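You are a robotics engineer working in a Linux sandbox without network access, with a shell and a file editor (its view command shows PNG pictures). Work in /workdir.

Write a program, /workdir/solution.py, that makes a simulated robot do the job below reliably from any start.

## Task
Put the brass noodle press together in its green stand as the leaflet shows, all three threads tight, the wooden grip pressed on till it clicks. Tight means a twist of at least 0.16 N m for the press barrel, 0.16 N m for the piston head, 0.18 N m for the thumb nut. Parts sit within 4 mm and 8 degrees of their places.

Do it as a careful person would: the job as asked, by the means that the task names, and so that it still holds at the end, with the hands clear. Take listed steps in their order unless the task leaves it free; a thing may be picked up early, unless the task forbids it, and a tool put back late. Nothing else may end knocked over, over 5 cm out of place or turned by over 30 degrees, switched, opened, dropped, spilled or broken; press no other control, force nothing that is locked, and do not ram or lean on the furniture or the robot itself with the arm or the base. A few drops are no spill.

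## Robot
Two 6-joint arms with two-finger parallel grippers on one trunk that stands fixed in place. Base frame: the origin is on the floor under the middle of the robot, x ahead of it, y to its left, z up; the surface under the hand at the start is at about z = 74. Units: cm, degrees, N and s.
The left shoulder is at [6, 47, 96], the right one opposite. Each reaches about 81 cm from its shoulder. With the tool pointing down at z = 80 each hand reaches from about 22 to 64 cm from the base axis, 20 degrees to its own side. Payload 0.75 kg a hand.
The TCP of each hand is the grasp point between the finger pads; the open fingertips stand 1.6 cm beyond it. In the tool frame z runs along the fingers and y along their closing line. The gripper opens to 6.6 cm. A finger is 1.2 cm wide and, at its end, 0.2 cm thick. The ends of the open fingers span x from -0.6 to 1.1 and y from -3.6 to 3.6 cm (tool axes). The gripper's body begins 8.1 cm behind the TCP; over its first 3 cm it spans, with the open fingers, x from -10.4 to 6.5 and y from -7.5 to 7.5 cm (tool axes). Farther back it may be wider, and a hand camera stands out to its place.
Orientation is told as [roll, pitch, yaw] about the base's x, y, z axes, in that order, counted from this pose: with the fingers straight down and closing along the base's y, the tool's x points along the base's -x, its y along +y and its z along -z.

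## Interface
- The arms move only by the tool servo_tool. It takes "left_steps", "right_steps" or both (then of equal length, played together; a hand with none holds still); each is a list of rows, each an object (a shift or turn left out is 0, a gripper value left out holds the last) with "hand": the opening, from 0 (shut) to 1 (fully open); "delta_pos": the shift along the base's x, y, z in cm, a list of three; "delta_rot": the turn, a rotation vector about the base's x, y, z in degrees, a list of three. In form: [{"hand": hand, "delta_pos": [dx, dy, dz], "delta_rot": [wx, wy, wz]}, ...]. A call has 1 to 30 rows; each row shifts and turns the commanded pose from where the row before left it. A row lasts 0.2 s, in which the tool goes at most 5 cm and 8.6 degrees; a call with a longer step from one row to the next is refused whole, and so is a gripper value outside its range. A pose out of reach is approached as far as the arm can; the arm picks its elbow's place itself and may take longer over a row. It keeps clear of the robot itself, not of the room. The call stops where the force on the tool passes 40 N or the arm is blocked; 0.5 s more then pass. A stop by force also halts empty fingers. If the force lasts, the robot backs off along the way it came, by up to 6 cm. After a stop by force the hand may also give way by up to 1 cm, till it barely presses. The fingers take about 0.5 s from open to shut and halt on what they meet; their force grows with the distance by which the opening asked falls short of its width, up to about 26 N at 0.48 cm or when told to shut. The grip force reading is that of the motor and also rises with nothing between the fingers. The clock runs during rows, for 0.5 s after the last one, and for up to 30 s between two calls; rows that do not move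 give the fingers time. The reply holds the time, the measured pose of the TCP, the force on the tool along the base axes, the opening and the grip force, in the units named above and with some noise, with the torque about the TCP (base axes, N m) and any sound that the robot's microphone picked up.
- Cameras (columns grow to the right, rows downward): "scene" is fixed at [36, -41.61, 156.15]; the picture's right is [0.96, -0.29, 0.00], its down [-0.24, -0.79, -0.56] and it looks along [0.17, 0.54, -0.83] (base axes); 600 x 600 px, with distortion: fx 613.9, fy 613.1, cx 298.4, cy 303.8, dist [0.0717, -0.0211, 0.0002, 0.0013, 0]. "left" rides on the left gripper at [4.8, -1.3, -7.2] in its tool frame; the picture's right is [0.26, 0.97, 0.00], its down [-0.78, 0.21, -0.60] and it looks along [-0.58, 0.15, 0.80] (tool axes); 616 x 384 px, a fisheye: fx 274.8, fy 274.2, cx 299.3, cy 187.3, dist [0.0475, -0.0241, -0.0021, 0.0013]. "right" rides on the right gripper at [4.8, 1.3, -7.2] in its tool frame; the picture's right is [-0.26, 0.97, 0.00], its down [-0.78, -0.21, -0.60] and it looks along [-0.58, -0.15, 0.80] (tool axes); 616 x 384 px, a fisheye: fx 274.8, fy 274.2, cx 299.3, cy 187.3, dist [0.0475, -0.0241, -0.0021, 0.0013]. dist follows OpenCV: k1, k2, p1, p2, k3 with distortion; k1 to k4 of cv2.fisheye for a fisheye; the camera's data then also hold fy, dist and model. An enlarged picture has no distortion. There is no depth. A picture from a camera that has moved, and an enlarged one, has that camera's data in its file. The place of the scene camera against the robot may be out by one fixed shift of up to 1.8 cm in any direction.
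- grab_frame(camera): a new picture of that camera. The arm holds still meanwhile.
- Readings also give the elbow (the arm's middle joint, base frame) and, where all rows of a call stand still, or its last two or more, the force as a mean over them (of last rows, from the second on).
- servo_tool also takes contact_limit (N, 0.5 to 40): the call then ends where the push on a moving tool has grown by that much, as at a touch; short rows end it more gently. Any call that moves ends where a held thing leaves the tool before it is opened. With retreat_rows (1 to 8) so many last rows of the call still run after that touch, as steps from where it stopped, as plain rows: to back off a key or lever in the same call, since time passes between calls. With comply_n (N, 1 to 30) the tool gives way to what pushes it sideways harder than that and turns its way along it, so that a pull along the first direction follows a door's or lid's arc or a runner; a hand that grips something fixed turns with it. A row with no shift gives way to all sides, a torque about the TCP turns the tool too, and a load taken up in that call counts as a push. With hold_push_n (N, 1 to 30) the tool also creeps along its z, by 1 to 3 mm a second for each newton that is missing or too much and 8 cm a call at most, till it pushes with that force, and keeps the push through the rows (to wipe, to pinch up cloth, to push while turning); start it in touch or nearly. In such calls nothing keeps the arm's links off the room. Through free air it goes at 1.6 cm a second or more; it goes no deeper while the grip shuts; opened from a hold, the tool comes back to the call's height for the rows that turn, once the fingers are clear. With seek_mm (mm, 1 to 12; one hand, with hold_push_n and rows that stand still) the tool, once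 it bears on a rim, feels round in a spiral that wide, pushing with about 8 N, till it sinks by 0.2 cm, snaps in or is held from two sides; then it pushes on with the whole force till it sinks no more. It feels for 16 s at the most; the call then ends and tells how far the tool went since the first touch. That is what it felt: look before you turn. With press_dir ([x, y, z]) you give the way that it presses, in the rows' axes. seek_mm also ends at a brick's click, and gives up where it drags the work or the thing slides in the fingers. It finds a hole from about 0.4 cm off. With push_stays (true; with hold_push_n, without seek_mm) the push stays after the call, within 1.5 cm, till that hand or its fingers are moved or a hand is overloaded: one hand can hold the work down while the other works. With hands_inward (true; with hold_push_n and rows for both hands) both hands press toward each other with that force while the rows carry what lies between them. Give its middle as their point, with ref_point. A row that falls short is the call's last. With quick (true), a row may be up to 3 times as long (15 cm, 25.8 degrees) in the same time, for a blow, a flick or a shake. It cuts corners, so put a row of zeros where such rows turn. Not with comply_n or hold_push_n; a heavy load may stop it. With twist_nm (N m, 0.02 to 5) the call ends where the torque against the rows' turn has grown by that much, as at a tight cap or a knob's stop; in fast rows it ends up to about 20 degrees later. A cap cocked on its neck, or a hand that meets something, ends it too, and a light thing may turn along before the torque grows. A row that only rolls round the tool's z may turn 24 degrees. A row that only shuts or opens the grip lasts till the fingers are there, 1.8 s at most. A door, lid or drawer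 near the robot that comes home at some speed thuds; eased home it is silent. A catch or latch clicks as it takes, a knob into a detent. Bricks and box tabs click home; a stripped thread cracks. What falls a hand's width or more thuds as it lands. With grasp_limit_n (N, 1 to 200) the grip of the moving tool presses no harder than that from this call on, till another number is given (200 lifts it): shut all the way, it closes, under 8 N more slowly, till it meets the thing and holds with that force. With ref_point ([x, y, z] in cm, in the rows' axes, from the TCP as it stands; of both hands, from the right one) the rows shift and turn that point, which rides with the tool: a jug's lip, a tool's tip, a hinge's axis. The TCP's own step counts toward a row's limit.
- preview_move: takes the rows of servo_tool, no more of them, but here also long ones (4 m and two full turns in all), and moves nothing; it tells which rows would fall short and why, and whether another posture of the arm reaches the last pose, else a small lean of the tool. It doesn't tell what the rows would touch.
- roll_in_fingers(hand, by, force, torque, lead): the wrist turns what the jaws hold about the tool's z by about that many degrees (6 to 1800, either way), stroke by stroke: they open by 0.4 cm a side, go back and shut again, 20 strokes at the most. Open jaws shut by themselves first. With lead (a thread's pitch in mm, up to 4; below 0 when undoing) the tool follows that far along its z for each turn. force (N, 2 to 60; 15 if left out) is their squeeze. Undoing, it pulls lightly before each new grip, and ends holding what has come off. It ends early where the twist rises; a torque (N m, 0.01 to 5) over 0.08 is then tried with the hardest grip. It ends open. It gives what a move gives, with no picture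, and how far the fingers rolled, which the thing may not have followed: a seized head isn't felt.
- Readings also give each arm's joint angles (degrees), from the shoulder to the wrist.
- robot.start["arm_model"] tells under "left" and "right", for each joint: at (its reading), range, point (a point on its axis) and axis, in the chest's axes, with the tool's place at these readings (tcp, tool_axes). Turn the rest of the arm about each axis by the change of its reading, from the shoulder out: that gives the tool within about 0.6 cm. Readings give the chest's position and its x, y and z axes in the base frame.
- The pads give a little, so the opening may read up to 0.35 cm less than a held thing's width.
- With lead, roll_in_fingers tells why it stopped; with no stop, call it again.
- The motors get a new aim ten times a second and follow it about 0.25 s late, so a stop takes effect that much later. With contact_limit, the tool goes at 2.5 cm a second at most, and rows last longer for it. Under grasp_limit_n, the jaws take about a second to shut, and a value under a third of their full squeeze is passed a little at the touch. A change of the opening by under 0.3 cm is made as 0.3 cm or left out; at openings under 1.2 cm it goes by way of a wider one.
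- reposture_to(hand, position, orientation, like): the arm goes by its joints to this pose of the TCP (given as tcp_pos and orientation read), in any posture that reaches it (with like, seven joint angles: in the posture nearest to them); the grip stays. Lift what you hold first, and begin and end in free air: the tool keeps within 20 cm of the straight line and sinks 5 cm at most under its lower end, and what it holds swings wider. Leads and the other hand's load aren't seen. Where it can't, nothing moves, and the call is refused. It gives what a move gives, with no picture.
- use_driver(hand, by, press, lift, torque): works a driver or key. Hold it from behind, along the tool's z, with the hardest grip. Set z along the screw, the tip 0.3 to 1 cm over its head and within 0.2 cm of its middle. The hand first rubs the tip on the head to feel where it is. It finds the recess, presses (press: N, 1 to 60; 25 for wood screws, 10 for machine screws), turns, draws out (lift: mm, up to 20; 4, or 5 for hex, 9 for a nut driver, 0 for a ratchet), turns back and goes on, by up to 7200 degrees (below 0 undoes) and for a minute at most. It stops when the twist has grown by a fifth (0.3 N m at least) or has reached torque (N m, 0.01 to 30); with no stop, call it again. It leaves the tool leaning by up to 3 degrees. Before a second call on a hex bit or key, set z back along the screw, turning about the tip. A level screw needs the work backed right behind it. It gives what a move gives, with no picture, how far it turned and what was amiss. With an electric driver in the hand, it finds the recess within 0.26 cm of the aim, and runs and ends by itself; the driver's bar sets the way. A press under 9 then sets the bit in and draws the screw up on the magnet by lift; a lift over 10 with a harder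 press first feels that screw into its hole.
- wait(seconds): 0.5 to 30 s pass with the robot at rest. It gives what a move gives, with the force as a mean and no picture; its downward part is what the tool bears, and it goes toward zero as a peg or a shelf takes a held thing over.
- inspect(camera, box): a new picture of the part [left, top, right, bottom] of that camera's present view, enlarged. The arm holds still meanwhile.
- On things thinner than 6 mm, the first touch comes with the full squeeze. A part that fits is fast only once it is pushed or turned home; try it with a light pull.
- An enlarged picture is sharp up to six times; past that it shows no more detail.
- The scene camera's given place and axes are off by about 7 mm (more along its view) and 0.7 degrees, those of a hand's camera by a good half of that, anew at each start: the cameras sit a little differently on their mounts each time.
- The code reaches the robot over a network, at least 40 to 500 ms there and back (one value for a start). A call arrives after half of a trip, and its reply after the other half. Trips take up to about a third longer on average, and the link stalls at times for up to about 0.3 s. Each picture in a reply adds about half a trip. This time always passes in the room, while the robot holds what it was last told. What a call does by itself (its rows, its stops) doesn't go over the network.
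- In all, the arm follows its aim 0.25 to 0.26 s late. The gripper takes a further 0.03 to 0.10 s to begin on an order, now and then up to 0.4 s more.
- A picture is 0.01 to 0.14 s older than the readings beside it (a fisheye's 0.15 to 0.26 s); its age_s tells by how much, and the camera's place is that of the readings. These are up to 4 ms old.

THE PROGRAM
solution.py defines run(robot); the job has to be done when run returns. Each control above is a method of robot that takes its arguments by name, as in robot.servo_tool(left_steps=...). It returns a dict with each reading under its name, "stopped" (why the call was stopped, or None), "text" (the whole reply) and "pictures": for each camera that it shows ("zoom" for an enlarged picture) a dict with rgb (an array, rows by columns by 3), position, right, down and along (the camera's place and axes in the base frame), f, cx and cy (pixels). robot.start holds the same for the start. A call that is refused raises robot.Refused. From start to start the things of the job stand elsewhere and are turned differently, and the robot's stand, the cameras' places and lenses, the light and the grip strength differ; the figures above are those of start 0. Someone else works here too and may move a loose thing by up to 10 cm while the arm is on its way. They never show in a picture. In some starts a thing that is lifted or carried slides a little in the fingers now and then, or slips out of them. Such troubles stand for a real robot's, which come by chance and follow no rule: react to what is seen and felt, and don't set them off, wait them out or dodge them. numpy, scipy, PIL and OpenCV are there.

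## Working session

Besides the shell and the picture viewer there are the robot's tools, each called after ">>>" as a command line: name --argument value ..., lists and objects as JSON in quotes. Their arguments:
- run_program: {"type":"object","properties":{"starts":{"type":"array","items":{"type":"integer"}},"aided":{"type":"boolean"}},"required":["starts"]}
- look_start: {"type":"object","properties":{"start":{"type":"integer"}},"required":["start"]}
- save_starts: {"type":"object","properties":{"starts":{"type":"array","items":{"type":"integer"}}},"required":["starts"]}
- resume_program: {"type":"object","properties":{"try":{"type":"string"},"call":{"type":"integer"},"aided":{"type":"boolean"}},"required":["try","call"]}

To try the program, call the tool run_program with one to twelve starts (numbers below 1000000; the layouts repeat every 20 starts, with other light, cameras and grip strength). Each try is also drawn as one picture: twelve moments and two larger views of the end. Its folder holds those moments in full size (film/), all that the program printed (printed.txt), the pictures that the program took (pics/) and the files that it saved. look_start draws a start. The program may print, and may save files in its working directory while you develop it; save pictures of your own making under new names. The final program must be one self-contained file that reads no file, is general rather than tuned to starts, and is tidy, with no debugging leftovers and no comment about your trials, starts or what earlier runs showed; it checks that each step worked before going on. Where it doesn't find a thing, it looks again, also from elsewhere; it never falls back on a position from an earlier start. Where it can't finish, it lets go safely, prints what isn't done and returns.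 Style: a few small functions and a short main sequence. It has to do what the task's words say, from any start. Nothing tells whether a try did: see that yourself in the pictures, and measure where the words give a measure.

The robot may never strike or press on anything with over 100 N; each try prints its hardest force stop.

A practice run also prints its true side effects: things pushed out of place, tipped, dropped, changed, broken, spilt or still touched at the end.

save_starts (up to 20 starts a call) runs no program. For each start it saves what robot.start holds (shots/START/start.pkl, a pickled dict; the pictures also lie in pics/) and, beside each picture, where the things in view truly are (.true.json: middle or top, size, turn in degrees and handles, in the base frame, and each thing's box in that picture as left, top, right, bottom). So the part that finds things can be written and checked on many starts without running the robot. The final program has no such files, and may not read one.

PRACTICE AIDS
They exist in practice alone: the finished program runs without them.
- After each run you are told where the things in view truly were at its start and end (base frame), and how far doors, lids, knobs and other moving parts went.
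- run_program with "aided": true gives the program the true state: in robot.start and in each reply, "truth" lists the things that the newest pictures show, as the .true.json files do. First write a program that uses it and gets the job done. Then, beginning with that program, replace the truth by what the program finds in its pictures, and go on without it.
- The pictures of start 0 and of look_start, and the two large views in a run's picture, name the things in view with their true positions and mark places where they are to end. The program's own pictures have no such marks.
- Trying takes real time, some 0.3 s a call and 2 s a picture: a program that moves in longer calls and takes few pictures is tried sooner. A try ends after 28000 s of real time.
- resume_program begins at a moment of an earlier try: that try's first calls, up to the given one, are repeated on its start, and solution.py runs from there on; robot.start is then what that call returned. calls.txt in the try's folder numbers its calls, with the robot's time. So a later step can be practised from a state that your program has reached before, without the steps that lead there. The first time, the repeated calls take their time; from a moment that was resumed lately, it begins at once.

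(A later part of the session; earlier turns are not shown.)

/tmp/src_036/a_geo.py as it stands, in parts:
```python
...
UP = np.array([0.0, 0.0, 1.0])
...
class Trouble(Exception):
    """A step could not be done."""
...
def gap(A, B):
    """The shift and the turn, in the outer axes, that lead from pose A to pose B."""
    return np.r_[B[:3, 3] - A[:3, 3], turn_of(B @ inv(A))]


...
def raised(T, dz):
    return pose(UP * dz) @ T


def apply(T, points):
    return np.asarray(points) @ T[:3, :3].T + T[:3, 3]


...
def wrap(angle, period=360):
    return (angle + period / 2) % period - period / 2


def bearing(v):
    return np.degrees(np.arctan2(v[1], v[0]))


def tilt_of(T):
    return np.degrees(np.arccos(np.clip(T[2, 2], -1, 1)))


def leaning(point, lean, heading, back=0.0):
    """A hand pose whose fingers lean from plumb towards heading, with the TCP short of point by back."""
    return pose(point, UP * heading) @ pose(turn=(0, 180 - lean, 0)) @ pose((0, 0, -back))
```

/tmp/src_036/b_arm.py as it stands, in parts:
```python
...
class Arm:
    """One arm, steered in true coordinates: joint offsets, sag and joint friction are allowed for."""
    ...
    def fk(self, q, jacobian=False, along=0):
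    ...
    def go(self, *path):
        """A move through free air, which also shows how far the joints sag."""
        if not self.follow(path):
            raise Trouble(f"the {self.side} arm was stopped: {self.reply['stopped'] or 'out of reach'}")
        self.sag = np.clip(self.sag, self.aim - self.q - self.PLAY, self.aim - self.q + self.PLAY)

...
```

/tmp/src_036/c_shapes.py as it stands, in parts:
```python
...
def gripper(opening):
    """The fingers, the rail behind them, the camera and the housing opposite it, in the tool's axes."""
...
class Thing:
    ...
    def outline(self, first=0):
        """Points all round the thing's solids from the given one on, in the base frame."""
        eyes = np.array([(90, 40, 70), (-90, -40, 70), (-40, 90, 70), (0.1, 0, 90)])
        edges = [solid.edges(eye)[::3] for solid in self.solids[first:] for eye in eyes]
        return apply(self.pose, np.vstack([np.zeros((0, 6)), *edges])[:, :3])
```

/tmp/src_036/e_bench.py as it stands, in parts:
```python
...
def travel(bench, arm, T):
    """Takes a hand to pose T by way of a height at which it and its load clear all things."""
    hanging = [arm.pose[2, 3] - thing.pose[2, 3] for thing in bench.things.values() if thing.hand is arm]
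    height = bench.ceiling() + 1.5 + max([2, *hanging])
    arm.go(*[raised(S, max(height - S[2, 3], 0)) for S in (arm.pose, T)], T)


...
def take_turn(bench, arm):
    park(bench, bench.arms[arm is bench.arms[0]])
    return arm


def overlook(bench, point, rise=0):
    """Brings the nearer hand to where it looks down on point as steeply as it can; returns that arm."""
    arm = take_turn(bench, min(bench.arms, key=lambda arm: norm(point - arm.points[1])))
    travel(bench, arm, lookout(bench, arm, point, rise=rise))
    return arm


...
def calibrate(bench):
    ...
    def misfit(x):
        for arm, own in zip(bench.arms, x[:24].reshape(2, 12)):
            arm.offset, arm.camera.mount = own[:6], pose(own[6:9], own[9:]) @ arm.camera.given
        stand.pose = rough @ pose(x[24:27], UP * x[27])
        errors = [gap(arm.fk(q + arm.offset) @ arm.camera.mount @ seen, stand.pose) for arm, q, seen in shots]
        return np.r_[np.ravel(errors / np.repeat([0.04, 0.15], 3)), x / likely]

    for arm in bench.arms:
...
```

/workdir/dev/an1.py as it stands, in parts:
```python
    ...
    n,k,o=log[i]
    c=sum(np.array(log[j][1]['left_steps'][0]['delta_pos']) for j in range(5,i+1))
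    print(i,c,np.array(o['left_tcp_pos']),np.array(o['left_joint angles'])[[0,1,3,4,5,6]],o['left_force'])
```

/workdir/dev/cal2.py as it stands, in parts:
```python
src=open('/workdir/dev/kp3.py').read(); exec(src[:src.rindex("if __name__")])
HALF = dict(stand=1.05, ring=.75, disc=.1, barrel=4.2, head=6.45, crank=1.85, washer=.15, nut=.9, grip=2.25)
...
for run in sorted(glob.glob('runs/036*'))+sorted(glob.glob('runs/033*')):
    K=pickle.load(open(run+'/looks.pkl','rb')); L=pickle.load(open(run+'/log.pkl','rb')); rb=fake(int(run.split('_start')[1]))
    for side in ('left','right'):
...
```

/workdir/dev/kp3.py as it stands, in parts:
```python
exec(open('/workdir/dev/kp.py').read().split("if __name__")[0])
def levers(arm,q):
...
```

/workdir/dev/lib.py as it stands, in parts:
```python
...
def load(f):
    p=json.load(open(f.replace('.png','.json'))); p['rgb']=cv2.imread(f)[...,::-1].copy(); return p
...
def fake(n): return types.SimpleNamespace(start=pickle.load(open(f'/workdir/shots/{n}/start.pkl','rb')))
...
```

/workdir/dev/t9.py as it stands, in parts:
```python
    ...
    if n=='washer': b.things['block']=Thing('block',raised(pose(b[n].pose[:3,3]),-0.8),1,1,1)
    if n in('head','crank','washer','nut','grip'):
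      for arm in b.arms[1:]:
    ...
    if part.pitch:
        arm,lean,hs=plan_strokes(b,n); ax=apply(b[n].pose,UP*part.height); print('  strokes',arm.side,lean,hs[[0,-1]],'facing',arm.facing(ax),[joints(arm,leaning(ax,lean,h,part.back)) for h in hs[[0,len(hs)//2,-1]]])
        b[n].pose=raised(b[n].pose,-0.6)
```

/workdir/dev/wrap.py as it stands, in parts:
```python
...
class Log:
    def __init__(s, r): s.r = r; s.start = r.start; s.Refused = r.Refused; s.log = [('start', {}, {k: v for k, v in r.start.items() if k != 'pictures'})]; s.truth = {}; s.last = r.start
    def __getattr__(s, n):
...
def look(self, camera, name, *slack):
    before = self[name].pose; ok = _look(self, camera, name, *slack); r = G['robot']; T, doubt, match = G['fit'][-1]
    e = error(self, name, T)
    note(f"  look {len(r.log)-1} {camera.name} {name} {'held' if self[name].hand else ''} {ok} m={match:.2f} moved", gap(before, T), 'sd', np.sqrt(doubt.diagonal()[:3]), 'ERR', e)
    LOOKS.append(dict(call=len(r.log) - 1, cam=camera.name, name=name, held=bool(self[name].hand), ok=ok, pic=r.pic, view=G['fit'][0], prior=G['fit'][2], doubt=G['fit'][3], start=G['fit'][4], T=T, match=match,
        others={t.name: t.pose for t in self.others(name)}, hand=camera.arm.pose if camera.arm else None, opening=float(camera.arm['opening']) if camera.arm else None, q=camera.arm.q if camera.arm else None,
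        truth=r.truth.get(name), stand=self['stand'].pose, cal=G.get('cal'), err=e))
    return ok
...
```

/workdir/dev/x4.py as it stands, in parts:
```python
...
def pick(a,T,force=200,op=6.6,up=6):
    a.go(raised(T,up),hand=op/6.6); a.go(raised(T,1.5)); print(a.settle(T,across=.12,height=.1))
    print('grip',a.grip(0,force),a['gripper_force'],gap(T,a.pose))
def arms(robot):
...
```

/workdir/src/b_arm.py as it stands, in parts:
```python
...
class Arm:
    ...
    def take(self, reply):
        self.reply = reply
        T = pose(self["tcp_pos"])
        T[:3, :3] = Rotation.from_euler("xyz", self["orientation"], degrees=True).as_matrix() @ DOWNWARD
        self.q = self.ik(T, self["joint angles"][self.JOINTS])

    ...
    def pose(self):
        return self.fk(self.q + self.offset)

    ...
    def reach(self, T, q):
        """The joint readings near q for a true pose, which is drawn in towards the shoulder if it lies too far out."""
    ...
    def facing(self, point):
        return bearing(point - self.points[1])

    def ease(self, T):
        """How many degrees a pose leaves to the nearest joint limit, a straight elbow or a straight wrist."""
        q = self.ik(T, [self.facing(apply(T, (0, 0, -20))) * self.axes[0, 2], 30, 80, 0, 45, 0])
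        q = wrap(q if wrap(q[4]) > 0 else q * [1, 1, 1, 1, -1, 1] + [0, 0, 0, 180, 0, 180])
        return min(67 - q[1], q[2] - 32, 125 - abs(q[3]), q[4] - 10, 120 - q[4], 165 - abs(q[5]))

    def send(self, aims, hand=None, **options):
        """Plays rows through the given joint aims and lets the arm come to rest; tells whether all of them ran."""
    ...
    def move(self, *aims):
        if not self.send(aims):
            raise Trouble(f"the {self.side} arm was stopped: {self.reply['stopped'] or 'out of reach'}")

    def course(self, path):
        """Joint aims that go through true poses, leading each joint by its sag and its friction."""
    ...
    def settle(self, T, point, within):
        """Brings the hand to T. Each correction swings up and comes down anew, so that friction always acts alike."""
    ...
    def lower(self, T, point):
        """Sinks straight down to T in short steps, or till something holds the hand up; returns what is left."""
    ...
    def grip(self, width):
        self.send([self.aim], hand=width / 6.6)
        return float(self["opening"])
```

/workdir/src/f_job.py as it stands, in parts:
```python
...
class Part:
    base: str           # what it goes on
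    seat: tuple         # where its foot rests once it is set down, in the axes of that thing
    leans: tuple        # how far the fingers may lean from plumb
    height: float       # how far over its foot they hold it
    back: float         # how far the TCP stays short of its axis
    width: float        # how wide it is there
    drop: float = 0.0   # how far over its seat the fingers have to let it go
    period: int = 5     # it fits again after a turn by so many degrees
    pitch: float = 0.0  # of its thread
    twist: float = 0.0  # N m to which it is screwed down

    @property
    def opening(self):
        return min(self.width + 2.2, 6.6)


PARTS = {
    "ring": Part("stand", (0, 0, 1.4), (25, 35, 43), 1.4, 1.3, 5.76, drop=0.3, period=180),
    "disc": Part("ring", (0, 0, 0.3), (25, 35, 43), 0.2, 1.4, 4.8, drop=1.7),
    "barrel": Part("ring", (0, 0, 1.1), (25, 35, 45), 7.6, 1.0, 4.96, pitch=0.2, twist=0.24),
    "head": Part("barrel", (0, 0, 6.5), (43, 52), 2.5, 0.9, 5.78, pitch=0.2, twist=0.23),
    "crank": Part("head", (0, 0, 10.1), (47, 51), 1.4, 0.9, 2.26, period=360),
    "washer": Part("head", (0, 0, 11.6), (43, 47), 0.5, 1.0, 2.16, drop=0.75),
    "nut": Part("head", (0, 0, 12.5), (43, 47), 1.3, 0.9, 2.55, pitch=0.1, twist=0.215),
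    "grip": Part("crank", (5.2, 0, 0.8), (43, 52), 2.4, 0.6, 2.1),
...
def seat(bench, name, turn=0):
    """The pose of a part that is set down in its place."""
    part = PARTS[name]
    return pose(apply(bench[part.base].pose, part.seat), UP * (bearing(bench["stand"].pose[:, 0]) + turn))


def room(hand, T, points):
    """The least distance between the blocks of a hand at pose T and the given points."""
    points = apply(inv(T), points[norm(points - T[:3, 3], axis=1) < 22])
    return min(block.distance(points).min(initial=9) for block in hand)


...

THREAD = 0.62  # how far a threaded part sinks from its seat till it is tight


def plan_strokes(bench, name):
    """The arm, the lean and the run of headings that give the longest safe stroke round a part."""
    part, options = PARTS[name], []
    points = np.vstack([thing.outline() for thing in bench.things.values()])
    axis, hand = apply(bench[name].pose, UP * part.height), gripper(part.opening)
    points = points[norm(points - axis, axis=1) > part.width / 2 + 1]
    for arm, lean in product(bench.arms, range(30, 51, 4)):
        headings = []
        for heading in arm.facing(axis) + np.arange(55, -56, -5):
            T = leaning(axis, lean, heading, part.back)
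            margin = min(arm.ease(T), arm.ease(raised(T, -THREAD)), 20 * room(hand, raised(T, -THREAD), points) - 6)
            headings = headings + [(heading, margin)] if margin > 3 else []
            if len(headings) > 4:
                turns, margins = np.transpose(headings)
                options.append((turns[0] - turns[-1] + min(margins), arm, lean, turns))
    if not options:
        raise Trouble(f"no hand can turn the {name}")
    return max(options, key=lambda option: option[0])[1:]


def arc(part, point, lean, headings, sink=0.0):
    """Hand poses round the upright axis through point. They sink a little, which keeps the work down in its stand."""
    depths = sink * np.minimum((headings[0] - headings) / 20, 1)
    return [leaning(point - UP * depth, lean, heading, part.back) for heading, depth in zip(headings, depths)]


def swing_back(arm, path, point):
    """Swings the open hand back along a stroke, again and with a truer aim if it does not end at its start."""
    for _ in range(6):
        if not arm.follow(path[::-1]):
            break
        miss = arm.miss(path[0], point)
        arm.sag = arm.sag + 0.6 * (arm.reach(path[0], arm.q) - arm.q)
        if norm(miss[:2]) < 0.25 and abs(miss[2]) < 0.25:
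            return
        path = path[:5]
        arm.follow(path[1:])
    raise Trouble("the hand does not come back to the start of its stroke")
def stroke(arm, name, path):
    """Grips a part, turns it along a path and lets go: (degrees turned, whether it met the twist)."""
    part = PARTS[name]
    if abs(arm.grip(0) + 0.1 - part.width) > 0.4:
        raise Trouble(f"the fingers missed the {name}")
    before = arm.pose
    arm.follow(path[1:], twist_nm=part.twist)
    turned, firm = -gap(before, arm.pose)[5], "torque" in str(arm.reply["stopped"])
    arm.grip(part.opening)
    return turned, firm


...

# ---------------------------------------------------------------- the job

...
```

```bash
cd /workdir && cat > dev/tw.py <<'E'
src=open('/workdir/dev/kp3.py').read(); exec(src[:src.rindex("if __name__")])
# tw.py RUN: the last strokes of each thread
for run in sorted(glob.glob('runs/'+sys.argv[1]+'*')):
    L=pickle.load(open(run+'/log.pkl','rb')); st=int(run.split('_start')[1])
    arms={s:Arm(types.SimpleNamespace(start={**L[0][2],'pictures':fake(0).start['pictures']}),s) for s in ('left','right')}
    idx=[i for i,(n,k,o) in enumerate(L) if 'twist_nm' in k]
    stops=[j for j,i in enumerate(idx) if L[i][2]['stopped']]
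    show=sorted({j+d for j in stops for d in (-2,-1,0,1) if 0<=j+d<len(idx) and abs(idx[j+d]-idx[j])<16})
    print(run)
    for j in show:
        i=idx[j]; n,k,o=L[i]; side='left' if 'left_steps' in k else 'right'; arm=arms[side]
        tt=lambda o:{x['name'].split()[-1]:x for x in o['truth']}
        a,b,c=tt(L[i-1][2]),tt(o),tt(L[i+1][2]); arm.take(L[i-1][2]); A=arm.pose; arm.take(o); B=arm.pose
        name={0.24:'barrel',0.23:'head',0.215:'nut'}.get(k['twist_nm']) or ('barrel' if A[2,3]<85 else 'head' if A[2,3]<90 else 'nut')
        if len(sys.argv)>2 and name not in sys.argv[2]: continue
        T,J=arm.fk(arm.q,True); J=J.copy(); J[:3]*=180/np.pi/100; tau=J.T@np.r_[arm['force'],arm['torque']]
        d=lambda n:f"{n} {wrap(a[n]['yaw']-b[n]['yaw']):.0f}/{wrap(a[n]['yaw']-c[n]['yaw']):.0f}" if n in a and n in b and n in c else ''
        print(f"  {i} {name} {side} from {bearing(A[:,2]):.0f} turned {-gap(A,B)[5]:.0f} {'STOP '+o['stopped'][:20] if o['stopped'] else ''} |",*[d(n) for n in ('nut','crank','head','barrel','ring')[{'nut':0,'head':2,'barrel':3}[name]:]],'| tilt',b[name]['tilt'],b[name]['centre'],'Tz',arm['torque'][2],'tau',tau[3:],'grip',arm['gripper_force'])
E
python3 dev/tw.py 036 | cut -c1-220
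```

```text
runs/036_start0
  191 barrel left from 9 turned 110  | barrel 110/110 ring 0/0 | tilt 1 [51.2, 3.9, 81.2] Tz 0.08 tau [-0.35  3.35 -0.02] grip 25.7
  195 barrel left from 9 turned 110  | barrel 109/109 ring 0/0 | tilt 1 [51.2, 3.9, 81.1] Tz 0.19 tau [-0.21  3.21  0.06] grip 25.5
  199 barrel left from 9 turned 24 STOP stopped in row 6 (le | barrel 23/23 ring 0/-1 | tilt 0 [51.1, 4.0, 81.1] Tz -0.1 tau [ 0.25  2.17 -0.05] grip 26.0
  205 barrel left from 10 turned 6 STOP stopped in row 3 (le | barrel 3/3 ring 1/1 | tilt 0 [51.1, 3.9, 81.0] Tz -0.04 tau [-0.3  -1.51 -0.05] grip 25.5
  315 head right from 95 turned 89  | head 87/87 barrel 2/2 ring 1/1 | tilt 0 [51.1, 3.9, 89.2] Tz 0.23 tau [ 0.03  4.09 -0.24] grip 26.1
  319 head right from 95 turned 89  | head 85/85 barrel 2/2 ring 2/2 | tilt 0 [51.2, 4.0, 89.2] Tz 0.2 tau [ 0.12  4.25 -0.15] grip 25.4
  323 head right from 95 turned 25 STOP stopped in row 7 (ri | head 17/18 barrel 5/6 ring 1/2 | tilt 2 [50.7, 3.6, 89.3] Tz -0.22 tau [-0.23  1.79  0.02] grip 26.2
  331 head right from 94 turned 2 STOP stopped in row 3 (ri | head -1/-1 barrel -1/-1 ring -1/-1 | tilt 0 [51.0, 3.9, 89.2] Tz -0.14 tau [-0.36  3.6  -0.03] grip 26.1
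runs/036_start14
  225 barrel left from 12 turned 112  | barrel 112/110 ring 1/0 | tilt 4 [51.2, 3.5, 81.4] Tz 0.18 tau [0.01 4.6  0.19] grip 30.6
  229 barrel left from 12 turned 113  | barrel 112/112 ring 2/2 | tilt 6 [51.3, 3.4, 81.5] Tz 0.21 tau [0.35 4.46 0.21] grip 31.9
  233 barrel left from 11 turned 111 STOP stopped in row 23 (l | barrel 105/105 ring 1/1 | tilt 0 [51.1, 4.0, 81.1] Tz -0.26 tau [ 0.49 -4.14 -0.15] grip 27.3
  239 barrel left from 14 turned 5 STOP stopped in row 3 (le | barrel 3/3 ring 2/2 | tilt 3 [51.3, 3.9, 81.2] Tz -0.12 tau [ 0.43  3.78 -0.  ] grip 33.0
  367 head right from 93 turned 87  | head 87/87 barrel 12/12 ring 2/2 | tilt 0 [51.2, 3.8, 89.2] Tz 0.21 tau [-0.45  3.39 -0.49] grip 33.2
  371 head right from 93 turned 87  | head 87/87 barrel 8/8 ring 3/3 | tilt 0 [51.2, 3.9, 89.2] Tz 0.16 tau [-0.28  3.49 -0.39] grip 33.1
  375 head right from 93 turned 62 STOP stopped in row 14 (r | head 63/62 barrel 18/18 ring 1/1 | tilt 0 [51.2, 4.0, 89.2] Tz -0.21 tau [-0.3  -1.36 -0.04] grip 33.0
  383 head right from 92 turned 3 STOP stopped in row 3 (ri | head 2/2 barrel 1/2 ring 2/2 | tilt 0 [51.2, 3.9, 89.2] Tz -0.11 tau [-0.36  3.46 -0.03] grip 33.0
  644 nut left from 11 turned 108  | nut 107/107 crank 0/0 head 0/0 barrel 0/0 ring 0/0 | tilt 0 [51.2, 4.0, 95.6] Tz 0.15 tau [0.08 3.57 0.16] grip 32.9
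  648 nut left from 11 turned 108  | nut 108/108 crank 0/0 head 1/1 barrel 0/0 ring 0/0 | tilt 0 [51.2, 4.0, 95.5] Tz 0.2 tau [0.29 3.16 0.18] grip 33.4
  652 nut left from 11 turned 105 STOP stopped in row 22 (l | nut 105/104 crank -1/-1 head -1/-1 barrel 0/-1 ring 0/0 | tilt 0 [51.2, 4.0, 95.5] Tz -0.25 tau [ 0.43 -2.8  -0.16] grip 33.3
  660 nut left from 10 turned 2 STOP stopped in row 3 (le | nut 2/2 crank 0/0 head 0/0 barrel 0/0 ring 0/-1 | tilt 0 [51.2, 4.1, 95.5] Tz -0.2 tau [ 0.51  3.22 -0.04] grip 32.8
runs/036_start15
  188 barrel left from 8 turned 110  | barrel 112/112 ring 0/0 | tilt 0 [51.2, 3.9, 81.1] Tz 0.24 tau [-0.12  2.93  0.03] grip 27.2
  192 barrel left from 8 turned 109  | barrel 112/112 ring 0/0 | tilt 1 [51.2, 3.9, 81.1] Tz 0.44 tau [-0.31  2.8   0.12] grip 27.5
  196 barrel left from 8 turned 3 STOP stopped in row 3 (le | barrel 3/3 ring -2/-2 | tilt 0 [51.1, 4.0, 81.1] Tz -0.24 tau [ 0.4   2.55 -0.09] grip 26.5
  202 barrel left from 8 turned 4 STOP stopped in row 3 (le | barrel 3/3 ring 3/3 | tilt 0 [51.1, 4.0, 81.0] Tz -0.21 tau [ 0.29  2.93 -0.05] grip 26.3
  317 head right from 94 turned 90  | head 89/89 barrel 3/3 ring 3/3 | tilt 0 [51.1, 4.1, 89.2] Tz 0.21 tau [ 0.08  4.08 -0.21] grip 27.0
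  321 head right from 94 turned 89  | head 88/88 barrel 0/0 ring 0/0 | tilt 0 [51.1, 3.9, 89.2] Tz 0.27 tau [-0.02  3.7  -0.12] grip 27.3
  325 head right from 94 turned 76 STOP stopped in row 16 (r | head 71/71 barrel 2/2 ring 2/2 | tilt 0 [51.2, 4.0, 89.2] Tz -0.16 tau [-0.28 -2.1   0.1 ] grip 25.1
  331 head right from 94 turned 2 STOP stopped in row 3 (ri | head -2/-1 barrel -1/-1 ring -2/-2 | tilt 1 [51.0, 3.8, 89.2] Tz -0.23 tau [-0.55  3.08 -0.07] grip 24.9
  595 nut left from 8 turned 108  | nut 108/108 crank 0/0 head 0/0 barrel 0/0 ring 0/0 | tilt 0 [51.2, 3.9, 95.6] Tz 0.22 tau [-0.61  3.26 -0.12] grip 27.1
  599 nut left from 8 turned 108  | nut 108/108 crank 0/0 head 0/0 barrel 0/0 ring 0/0 | tilt 0 [51.1, 3.9, 95.5] Tz 0.21 tau [-0.31  3.   -0.16] grip 26.9
  603 nut left from 8 turned 105 STOP stopped in row 22 (l | nut 102/102 crank -1/-1 head -1/-1 barrel -1/-1 ring 0/0 | tilt 0 [51.2, 3.8, 95.5] Tz -0.41 tau [ 0.57 -2.63 -0.09] grip 27.2
  609 nut left from 9 turned 2 STOP stopped in row 3 (le | nut 1/1 crank -1/-1 head -1/-1 barrel -1/-1 ring -2/-2 | tilt 0 [51.1, 4.0, 95.5] Tz -0.11 tau [0.46 3.1  0.06] grip 27.0
runs/036_start16
  188 barrel left from 10 turned 110  | barrel 109/109 ring 0/0 | tilt 1 [51.2, 4.0, 81.2] Tz 0.23 tau [-0.21  3.1   0.02] grip 32.9
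  192 barrel left from 10 turned 110  | barrel 109/109 ring 0/0 | tilt 1 [51.2, 4.0, 81.1] Tz 0.21 tau [-0.18  2.97  0.  ] grip 33.1
  196 barrel left from 10 turned 33 STOP stopped in row 8 (le | barrel 33/32 ring -1/-1 | tilt 1 [51.1, 4.2, 81.1] Tz -0.12 tau [ 0.22  1.92 -0.04] grip 33.2
  202 barrel left from 10 turned 9 STOP stopped in row 5 (le | barrel 2/2 ring 2/2 | tilt 0 [51.1, 4.1, 81.1] Tz -0.12 tau [ 0.22  2.68 -0.04] grip 30.9
  300 head right from 95 turned 94  | head 91/91 barrel 0/0 ring 0/0 | tilt 0 [51.2, 4.1, 89.2] Tz 0.21 tau [-0.07  3.87 -0.07] grip 32.8
  304 head right from 95 turned 94  | head 76/76 barrel 0/0 ring 1/0 | tilt 1 [51.0, 3.9, 89.2] Tz 0.24 tau [-0.65  0.46 -0.49] grip 32.4
  308 head right from 96 turned 10 STOP stopped in row 3 (ri | head -2/-2 barrel -2/-2 ring -1/-2 | tilt 2 [50.7, 3.8, 89.3] Tz -0.11 tau [-0.23  2.61  0.02] grip 28.5
  314 head right from 96 turned 1 STOP stopped in row 3 (ri | head -2/-2 barrel -2/-2 ring -2/-2 | tilt 0 [51.1, 4.0, 89.2] Tz -0.23 tau [-0.26  3.32  0.09] grip 32.6
  655 nut left from 10 turned 108  | nut 109/109 crank 0/0 head 0/0 barrel 0/0 ring 0/0 | tilt 0 [51.2, 4.1, 95.5] Tz 0.18 tau [-0.25  2.29  0.1 ] grip 32.8
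  659 nut left from 10 turned 108  | nut 108/108 crank 0/0 head 0/0 barrel 0/0 ring 1/1 | tilt 0 [51.3, 4.1, 95.5] Tz 0.17 tau [-0.33  3.37  0.02] grip 33.0
  663 nut left from 10 turned 30 STOP stopped in row 7 (le | nut 26/26 crank -1/-1 head 0/0 barrel -1/-1 ring 0/0 | tilt 0 [51.1, 4.2, 95.5] Tz -0.25 tau [ 0.08  1.3  -0.05] grip 32.7
  669 nut left from 10 turned 36 STOP stopped in row 15 (l | nut 4/4 crank 1/1 head 1/1 barrel 1/1 ring 0/0 | tilt 0 [51.1, 4.2, 95.5] Tz -0.18 tau [ 0.18  1.56 -0.07] grip 30.8
runs/036_start17
  217 barrel left from 9 turned 111  | barrel 113/113 ring 0/0 | tilt 1 [51.2, 3.8, 81.2] Tz 0.2 tau [-0.27  2.99 -0.05] grip 29.2
  221 barrel left from 10 turned 111  | barrel 112/112 ring 0/0 | tilt 2 [51.3, 3.8, 81.1] Tz 0.18 tau [-0.31  3.68  0.06] grip 29.6
  225 barrel left from 10 turned 15 STOP stopped in row 4 (le | barrel 15/15 ring -1/-1 | tilt 0 [51.2, 4.0, 81.0] Tz -0.1 tau [0.28 2.14 0.02] grip 29.4
  229 barrel left from 9 turned 11 STOP stopped in row 7 (le | barrel 2/2 ring 0/0 | tilt 0 [51.1, 4.0, 81.0] Tz -0.17 tau [ 0.35  2.67 -0.  ] grip 28.3
  346 head right from 94 turned 89  | head 88/88 barrel 3/3 ring 3/3 | tilt 0 [51.1, 4.0, 89.2] Tz 0.22 tau [ 0.02  4.01 -0.14] grip 30.3
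  350 head right from 94 turned 89  | head 89/89 barrel 2/1 ring 2/1 | tilt 1 [51.1, 4.1, 89.2] Tz 0.21 tau [ 0.2  3.9 -0. ] grip 28.8
  354 head right from 94 turned 23 STOP stopped in row 6 (ri | head 23/22 barrel 2/2 ring 2/2 | tilt 1 [50.9, 3.9, 89.2] Tz -0.07 tau [-0.26  2.03 -0.09] grip 30.3
  362 head right from 94 turned 10 STOP stopped in row 5 (ri | head 7/7 barrel 4/4 ring 4/4 | tilt 0 [51.1, 3.8, 89.2] Tz -0.19 tau [-0.31  2.67  0.04] grip 29.6
runs/036_start2
  208 barrel left from 10 turned 111  | barrel 112/112 ring 0/0 | tilt 1 [51.2, 3.9, 81.2] Tz 0.18 tau [-0.37  3.2  -0.05] grip 33.1
  212 barrel left from 10 turned 111  | barrel 112/112 ring 0/0 | tilt 1 [51.2, 3.8, 81.1] Tz 0.19 tau [-0.39  3.5  -0.04] grip 32.9
  216 barrel left from 10 turned 25 STOP stopped in row 7 (le | barrel 20/19 ring -3/-3 | tilt 1 [51.1, 4.1, 81.1] Tz -0.09 tau [ 0.32  2.41 -0.01] grip 33.0
  222 barrel left from 10 turned 5 STOP stopped in row 3 (le | barrel 4/4 ring 3/3 | tilt 0 [51.1, 3.9, 81.0] Tz -0.15 tau [ 0.26  1.31 -0.09] grip 33.2
  345 head right from 96 turned 95  | head 97/97 barrel 1/1 ring 1/1 | tilt 0 [51.1, 4.1, 89.2] Tz 0.21 tau [-0.13  4.17 -0.18] grip 33.0
  349 head right from 97 turned 94  | head 92/92 barrel 3/3 ring 4/3 | tilt 1 [51.2, 4.1, 89.2] Tz 0.42 tau [-0.11  3.82 -0.3 ] grip 30.1
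  353 head right from 96 turned 20 STOP stopped in row 6 (ri | head 10/10 barrel 4/4 ring 1/1 | tilt 2 [50.7, 3.7, 89.2] Tz -0.2 tau [-0.3   1.8   0.04] grip 32.3
  375 head right from 97 turned 1 STOP stopped in row 2 (ri | head -2/-2 barrel -2/-2 ring -2/-2 | tilt 0 [51.0, 3.9, 89.2] Tz -0.18 tau [-0.31  3.59 -0.09] grip 32.7
  381 head right from 96 turned 4 STOP stopped in row 3 (ri | head 0/0 barrel 1/1 ring 1/1 | tilt 1 [50.9, 3.8, 89.2] Tz -0.03 tau [-0.66  3.86 -0.02] grip 33.3
  597 nut left from 10 turned 109  | nut 108/108 crank 0/0 head 0/0 barrel 0/0 ring 0/0 | tilt 0 [51.2, 3.8, 95.6] Tz 0.16 tau [-0.61  3.91  0.17] grip 33.2
  601 nut left from 10 turned 109  | nut 108/108 crank 0/0 head 0/0 barrel 0/0 ring 0/0 | tilt 0 [51.2, 3.8, 95.5] Tz 0.18 tau [-0.43  3.79  0.2 ] grip 33.6
  605 nut left from 10 turned 100 STOP stopped in row 21 (l | nut 97/97 crank -1/-1 head -2/-2 barrel -1/-1 ring -2/-2 | tilt 1 [51.4, 3.6, 95.5] Tz -0.46 tau [ 0.17 -2.24 -0.15] grip 33.1
  613 nut left from 10 turned 4 STOP stopped in row 3 (le | nut 5/5 crank 1/1 head 2/1 barrel 1/0 ring 2/1 | tilt 0 [51.1, 3.9, 95.5] Tz -0.23 tau [ 0.54  3.04 -0.09] grip 32.9
runs/036_start4
  197 barrel left from 10 turned 110  | barrel 113/113 ring 0/0 | tilt 1 [51.2, 3.9, 81.1] Tz 0.1 tau [-0.12  3.43 -0.05] grip 25.7
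  201 barrel left from 10 turned 110  | barrel 112/112 ring 0/0 | tilt 1 [51.2, 3.9, 81.1] Tz 0.21 tau [-0.3   3.1   0.01] grip 25.9
  205 barrel left from 10 turned 18 STOP stopped in row 5 (le | barrel 18/18 ring 0/0 | tilt 1 [51.1, 4.1, 81.1] Tz -0.12 tau [0.45 2.52 0.  ] grip 26.0
  211 barrel left from 11 turned 18 STOP stopped in row 9 (le | barrel 1/1 ring -1/-1 | tilt 1 [51.1, 4.1, 81.1] Tz -0.15 tau [ 0.39  2.34 -0.03] grip 24.6
  299 head right from 96 turned 98  | head 101/101 barrel 1/1 ring 0/0 | tilt 1 [51.4, 4.1, 89.3] Tz -0.02 tau [-0.33  2.31 -0.02] grip 26.4
  303 head right from 96 turned 98  | head 99/99 barrel 1/1 ring 1/1 | tilt 1 [50.9, 3.8, 89.3] Tz 0.08 tau [-0.18  5.3   0.02] grip 21.8
  307 head right from 96 turned 88 STOP stopped in row 19 (r | head 89/89 barrel -1/-1 ring -2/-2 | tilt 0 [51.0, 4.0, 89.2] Tz -0.14 tau [-0.55 -3.16  0.02] grip 25.8
  313 head right from 97 turned 69  | head 24/32 barrel 26/33 ring 22/29 | tilt 17 [48.8, 3.4, 89.4] Tz 0.53 tau [-0.37  0.66 -0.31] grip 24.6
runs/036_start7
  213 barrel left from 13 turned 112  | barrel 112/112 ring 0/0 | tilt 1 [51.2, 3.9, 81.2] Tz 0.21 tau [0.06 3.32 0.02] grip 31.8
  217 barrel left from 13 turned 113  | barrel 113/113 ring 0/0 | tilt 1 [51.2, 3.9, 81.1] Tz 0.2 tau [-0.36  3.41  0.  ] grip 31.4
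  221 barrel left from 13 turned 19 STOP stopped in row 5 (le | barrel 19/19 ring -1/-1 | tilt 1 [51.2, 4.0, 81.1] Tz -0.12 tau [ 0.1   2.35 -0.03] grip 32.0
  227 barrel left from 14 turned 2 STOP stopped in row 3 (le | barrel 1/1 ring 0/-1 | tilt 0 [51.1, 4.0, 81.1] Tz -0.16 tau [ 0.54  3.45 -0.03] grip 31.8
  333 head right from 95 turned 90  | head 88/88 barrel 2/2 ring 1/1 | tilt 1 [50.8, 4.1, 89.4] Tz 0.17 tau [-0.19  3.94 -0.13] grip 31.6
  337 head right from 95 turned 90  | head 87/87 barrel 3/3 ring 3/2 | tilt 0 [51.0, 4.1, 89.3] Tz 0.27 tau [-0.15  4.53 -0.31] grip 31.4
  343 head right from 96 turned 14 STOP stopped in row 5 (ri | head 9/9 barrel 3/3 ring 2/3 | tilt 2 [50.7, 3.8, 89.4] Tz -0.09 tau [-0.3   2.25 -0.09] grip 30.6
  353 head right from 96 turned 9 STOP stopped in row 5 (ri | head 4/4 barrel 4/4 ring 3/3 | tilt 3 [50.5, 3.6, 89.4] Tz -0.06 tau [-0.28  2.79 -0.01] grip 30.8
```

```bash
cd /workdir && python3 - <<'E'
p='src/f_job.py'; s=open(p).read()
def rep(a,b,n=1):
    global s
    assert s.count(a)==n,(a,s.count(a)); s=s.replace(a,b)
a=s.index('THREAD = 0.62'); b=s.index('# ---------------------------------------------------------------- the job')
s=s[:a]+'''THREAD = 0.62  # how far a threaded part sinks from its seat till it is tight
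TWIST = 0.13   # N m, the rise that tells the end of a thread


def plan_strokes(bench, name):
    """The arm, the lean and the first and last heading that give a long and safe stroke round a part."""
    part, options = PARTS[name], []
    points = np.vstack([thing.outline() for thing in bench.things.values()])
    axis, hand = apply(bench[name].pose, UP * (part.height - THREAD)), gripper(part.opening)
    points = points[norm(points - axis, axis=1) > part.width / 2 + 1]
    for arm, lean in product(bench.arms, range(30, 51, 2)):
        margins = []
        for heading in arm.facing(axis) + np.arange(45, -46, -15):
            T = leaning(axis, lean, heading, part.back)
            margin = min(arm.ease(T), arm.ease(raised(T, 2)), 15 * room(hand, T, points))
            margins = margins + [margin] if margin > 3 else []
            if (span := 15 * (len(margins) - 1)) >= 30:
                options.append((span + 3 * min(margins), arm, lean, heading + span, heading))
    if not options:
        raise Trouble(f"no hand can turn the {name}")
    return max(options, key=lambda option: option[0])[1:]


@dataclass
class Wrench:
    """A leaning hand that works round the upright axis through a point of a threaded part."""
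    name: str
    arm: Arm
    lean: float
    point: np.ndarray

    def at(self, heading, sink=0.0):
        return leaning(self.point - UP * sink, self.lean, heading, PARTS[self.name].back)

    def arc(self, turn, sink=0.0):
        """Joint aims for a turn from where the hand is. Sinking a little keeps the work down in its stand."""
        start, turns = bearing(self.arm.pose[:, 2]), np.linspace(0, turn, int(abs(turn) / 5) + 2)[1:]
        return self.arm.course([self.at(start + turn, sink * min(abs(turn) / 15, 1)) for turn in turns])

    def swing(self, heading):
        """Swings the open hand to a heading, again and with a truer aim if it ends off the axis."""
        arm, T = self.arm, self.at(heading)
        for _ in range(6):
            if heading - bearing(arm.pose[:, 2]) < 10:
                arm.move(*self.arc(heading - 20 - bearing(arm.pose[:, 2])))
            arm.move(*self.arc(heading - bearing(arm.pose[:, 2])))
            miss = arm.miss(T, self.point)
            arm.trim += 0.6 * (arm.reach(T, arm.q) - arm.q)
            if norm(miss[:2]) < 0.25 and abs(miss[2]) < 0.25:
                return
        raise Trouble("the hand does not come back to the start of its stroke")

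    def stroke(self, turn, **limit):
        """Grips the part, turns it clockwise and lets go: (degrees turned, whether the twist ended the stroke)."""
        arm, part = self.arm, PARTS[self.name]
        if abs(arm.grip(0) + 0.1 - part.width) > 0.4:
            raise Trouble(f"the fingers missed the {self.name}")
        before = arm.pose
        arm.send(self.arc(-turn, 0.3), **limit)
        turned, firm = -gap(before, arm.pose)[5], "torque" in str(arm.reply["stopped"])
        arm.grip(part.opening)
        return turned, firm


def sunk(bench, arm, name):
    """Looks how far a part has gone down its thread."""
    if not (bench.look(arm.camera, name, 0.15, 0.2, 0.3) and tilt_of(bench[name].pose) < 5):
        raise Trouble(f"the {name} is not seen upright in its place")
    return seat(bench, name)[2, 3] - bench[name].pose[2, 3]


def run_down(wrench, first, last, rest):
    """Turns a part down the rest of its thread, till the twist rises at two headings; tells whether it did."""
    pitch, top, total = PARTS[wrench.name].pitch, wrench.point, 0
    while total < 360 * (2 * rest / pitch + 1):
        turned, firm = wrench.stroke(first - last, twist_nm=TWIST)
        wrench.point = top - UP * min((total + turned) / 360 * pitch, rest)
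        total += max(turned, 15)
        if firm:
            wrench.swing(first if turned > 30 else max(first - 45, last + 15))
            if wrench.stroke(15, twist_nm=TWIST)[1]:
                return True
        wrench.swing(first)
    return False


def tighten(bench, name):
    """Screws a part down and nips it up with short strokes, in which the fingers slip at well over the twist asked."""
    part, thing = PARTS[name], bench[name]
    sunk(bench, overlook(bench, thing.pose[:3, 3]), name)
    arm, lean, first, last = plan_strokes(bench, name)
    wrench = Wrench(name, arm, lean, apply(thing.pose, UP * (part.height + 2.5)))
    take_turn(bench, arm).grip(part.opening)
    travel(bench, arm, wrench.at(first))
    rest = max(THREAD - sunk(bench, arm, name), 0)
    wrench.point = apply(thing.pose, UP * part.height)
    arm.settle(wrench.at(first, -2), wrench.point + 2 * UP, 0.12)
    if arm.lower(wrench.at(first), wrench.point) > 0.5:
        raise Trouble(f"the fingers do not get down to the {name}")
    firm = run_down(wrench, first, last, rest)
    for _ in range(3):
        wrench.swing(first - 15)
        wrench.stroke(15)
    arm.go(raised(arm.pose, 3))
    thing.pose = raised(thing.pose, -rest)
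    if sunk(bench, arm, name) < THREAD / 2 or not firm:
        raise Trouble(f"the {name} is not tight")


'''+s[b:]
rep('''    twist: float = 0.0  # N m to which it is screwed down
''','')
rep(', twist=0.24',''); rep(', twist=0.23',''); rep(', twist=0.215','')
open(p,'w').write(s)
E
sed -i "s/arm,lean,hs=plan_strokes(b,n); /arm,lean,h0,h1=plan_strokes(b,n); hs=np.linspace(h0,h1,3); /; s/if n in('head','crank','washer','nut','grip')/if 0/" dev/t9.py; time python3 dev/t9.py
```

```text
[51.1   4.46 74.75]
ring left 25 -67 0 1.1
disc left 25 50 355 1.1
barrel left 25 -22 70 0.9
  strokes left 32 [  1.68 -88.32] facing -43.32329860931727 [array([ 52.,  48.,  60., -31.,  56.,  67.]), array([43., 40., 75.,  0., 33., -0.]), array([ 35.,  48.,  60.,  31.,  56., -67.])]
head right 43 12 135 1.5
  strokes left 40 [  1.68 -88.32] facing -43.32329860931727 [array([ 54.,  45.,  67., -43.,  51.,  78.]), array([43., 36., 84.,  0., 20., -0.]), array([ 33.,  45.,  67.,  43.,  51., -78.])]
crank right 51 95 0 6.9
washer right 47 -10 130 4.9
nut right 43 65 75 1.1
  strokes left 44 [  1.68 -88.32] facing -43.32329860931727 [array([ 55.,  38.,  61., -42.,  60.,  71.]), array([43., 27., 80.,  0., 29., -0.]), array([ 32.,  38.,  61.,  42.,  60., -71.])]
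grip right 43 -8 160 1.1
real	0m21.741s
user	0m21.362s
sys	0m0.477s
```

```bash
cd /workdir && python3 - <<'E'
p='src/f_job.py'; s=open(p).read()
def rep(a,b,n=1):
    global s
    assert s.count(a)==n,(a,s.count(a)); s=s.replace(a,b)
a=s.index('def run_down'); b=s.index('def tighten')
s=s[:a]+'''def run_down(wrench, first, last, rest):
    """Turns a part down the rest of its thread, till the twist rises at two headings; tells whether it did."""
    pitch, top, total = PARTS[wrench.name].pitch, wrench.point, 0
    span, firm = first - last, False
    while total < 360 * (2 * rest / pitch + 1):
        was_firm, (turned, firm) = firm, wrench.stroke(span, twist_nm=TWIST)
        if was_firm and firm:
            return True
        total, span = total + max(turned, NIP), NIP if firm else min(span + 10, first - last)
        wrench.point = top - UP * min(total / 360 * pitch, rest)
        wrench.swing(last + 20 if firm and turned < 30 else first)
    return False


'''+s[b:]
rep('''        wrench.swing(first - 15)
        wrench.stroke(15)''','''        wrench.swing(first)
        wrench.stroke(NIP)''')
rep('''the end of a thread
''','''the end of a thread
NIP = 15       # a stroke so short that slipping fingers cannot tip the work
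''')
rep('(25, 35, 45), 7.6,','(25, 35, 45), 7.8,')
open(p,'w').write(s)
p='src/e_bench.py'; s=open(p).read()
rep('''        return np.r_[np.ravel(errors / np.repeat([0.04, 0.15], 3)), x / likely]
''','''        errors = errors / np.repeat([0.04, 0.15], 3)
        trust = (1 + (errors ** 2).mean(1, keepdims=True)) ** -0.25
        return np.r_[np.ravel(errors * trust), x / likely]
''')
open(p,'w').write(s)
E
cat dev/cal3.py | head -50; grep "look.*stand" runs/036_start7/notes.txt | cut -c1-200 | head -16
```

```text
exec(open('/workdir/dev/lib.py').read())
D=pickle.load(open('/tmp/cal2.pkl','rb')); arm=Arm(fake(0),'left')
def setup(key):
    obs,arm.rest,arm.points,arm.axes,arm.tool,given=D[key]; return obs,given
def errs(obs,given,x,flex):
    E=[]
    for o in obs:
        lv=o['lv']; load=np.r_[0,lv[1,1],lv[2,1],lv[3,2],lv[4,2],lv[5,3]]
        T=arm.fk(o['q']+x[:6]+flex(load,x))@pose(x[6:9],x[9:12])@given@o['seen']
        E.append(gap(T,o['true']))
    return np.array(E)
models={'A':(0,lambda l,x:0),'flex':(6,lambda l,x:l*x[12:18]),'back':(6,lambda l,x:np.tanh(l/0.02)*x[12:18]*0.1)}
for name,(n,flex) in models.items():
    print(name); tot=[]
    for key in D:
        obs,given=setup(key)
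        if len(obs)<20: continue
        st=np.array([o['name']=='stand' for o in obs])
        def f(x):
            E=errs(obs,given,x,flex); return np.r_[(E[:,:3]/0.06).ravel(),(E[st,3:]/0.2).ravel(),x/np.r_[np.repeat([2.5,.4,.4],[6,3,3]),np.full(n,3)]]
        x=least_squares(f,np.zeros(12+n),loss='soft_l1',max_nfev=8).x; E=errs(obs,given,x,flex); tot.append(E)
        print('  ',key[0][9:],key[1][0],len(obs),'rms',np.sqrt((E[:,:3]**2).mean(0)),'rot',np.median(abs(E[st,3:]),0),x[12:], 'mount',x[6:9])
    print('  all',np.sqrt((np.vstack(tot)[:,:3]**2).mean(0)).round(3).tolist())
  look 6 left stand  True m=0.59 moved [-2.13 -3.17  0.14 -2.29  2.82  1.85] sd [0.03 0.03 0.06] ERR [-1.04 -0.71  0.45  1.6   3.39  0.  ]
  look 8 left stand  True m=0.64 moved [0.24 0.04 0.08 0.02 0.11 0.02] sd [0.02 0.02 0.03] ERR [1.18 1.68 0.49 0.47 0.11 0.  ]
  look 10 left stand  True m=0.62 moved [ 0.17 -0.03  0.1  -0.04 -0.4  -0.03] sd [0.   0.01 0.02] ERR [1.2  1.31 0.26 0.9  0.4  0.  ]
  look 12 left stand  True m=0.61 moved [-0.02  0.   -0.    0.32 -0.12  0.23] sd [0.01 0.03 0.02] ERR [1.03 1.28 0.15 1.22 0.34 0.  ]
  look 14 left stand  True m=0.59 moved [-0.07  0.17 -0.02 -0.02  0.05  0.  ] sd [0.05 0.05 0.05] ERR [0.96 1.36 0.03 1.15 0.05 0.  ]
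  look 16 left stand  True m=0.59 moved [ 0.04 -0.09  0.05 -0.33 -0.3   0.06] sd [0.02 0.   0.01] ERR [ 1.17  1.19 -0.13  0.98  0.44  0.  ]
  look 18 left stand  True m=0.61 moved [-0.    0.02 -0.01 -0.14  0.    0.03] sd [0.01 0.   0.01] ERR [ 1.12  1.26 -0.25  1.02  0.14  0.  ]
  look 21 right stand  True m=0.63 moved [-2.9  -1.31 -0.21  1.03  3.44 -2.07] sd [0.03 0.03 0.05] ERR [-1.71 -0.09 -0.4  -1.11  3.59  0.  ]
  look 23 right stand  True m=0.61 moved [-0.02 -0.03 -0.07 -0.01  0.08  0.06] sd [0.02 0.02 0.03] ERR [ 0.43  0.45 -0.3   0.13  0.08  0.  ]
  look 25 right stand  True m=0.60 moved [ 0.01 -0.23  0.11 -0.14 -0.28  0.05] sd [0.02 0.   0.01] ERR [ 0.36  0.16 -0.12  0.    0.32  0.  ]
  look 28 right stand  True m=0.40 moved [ 0.1  -0.37 -0.14  3.21  1.01  0.12] sd [0.04 0.01 0.02] ERR [ 0.44 -0.07 -0.32  0.03  3.37  0.  ]
  look 30 right stand  True m=0.60 moved [ 0.08  0.07  0.01 -0.11  0.54  0.01] sd [0.06 0.05 0.05] ERR [ 0.61  0.67 -0.44  0.05  0.56  0.  ]
  look 32 right stand  True m=0.59 moved [0.17 0.13 0.07 1.45 1.43 0.9 ] sd [0.01 0.03 0.01] ERR [ 0.73  0.71 -0.3   1.03  2.03  0.  ]
  look 34 right stand  True m=0.60 moved [-0.06 -0.06  0.09  0.37  0.62  0.15] sd [0.   0.02 0.02] ERR [ 0.32  0.29 -0.23  0.5   0.73  0.  ]
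  look 61 left stand  True m=0.60 moved [-0.12  0.02 -0.02  0.15  0.15  0.05] sd [0.01 0.01 0.01] ERR [0. 0. 0. 0. 0. 0.]
  look 68 left stand  True m=0.64 moved [ 0.02  0.   -0.02  0.11  0.11 -0.06] sd [0.01 0.   0.01] ERR [ 0. -0. -0.  0.  0.  0.]
```

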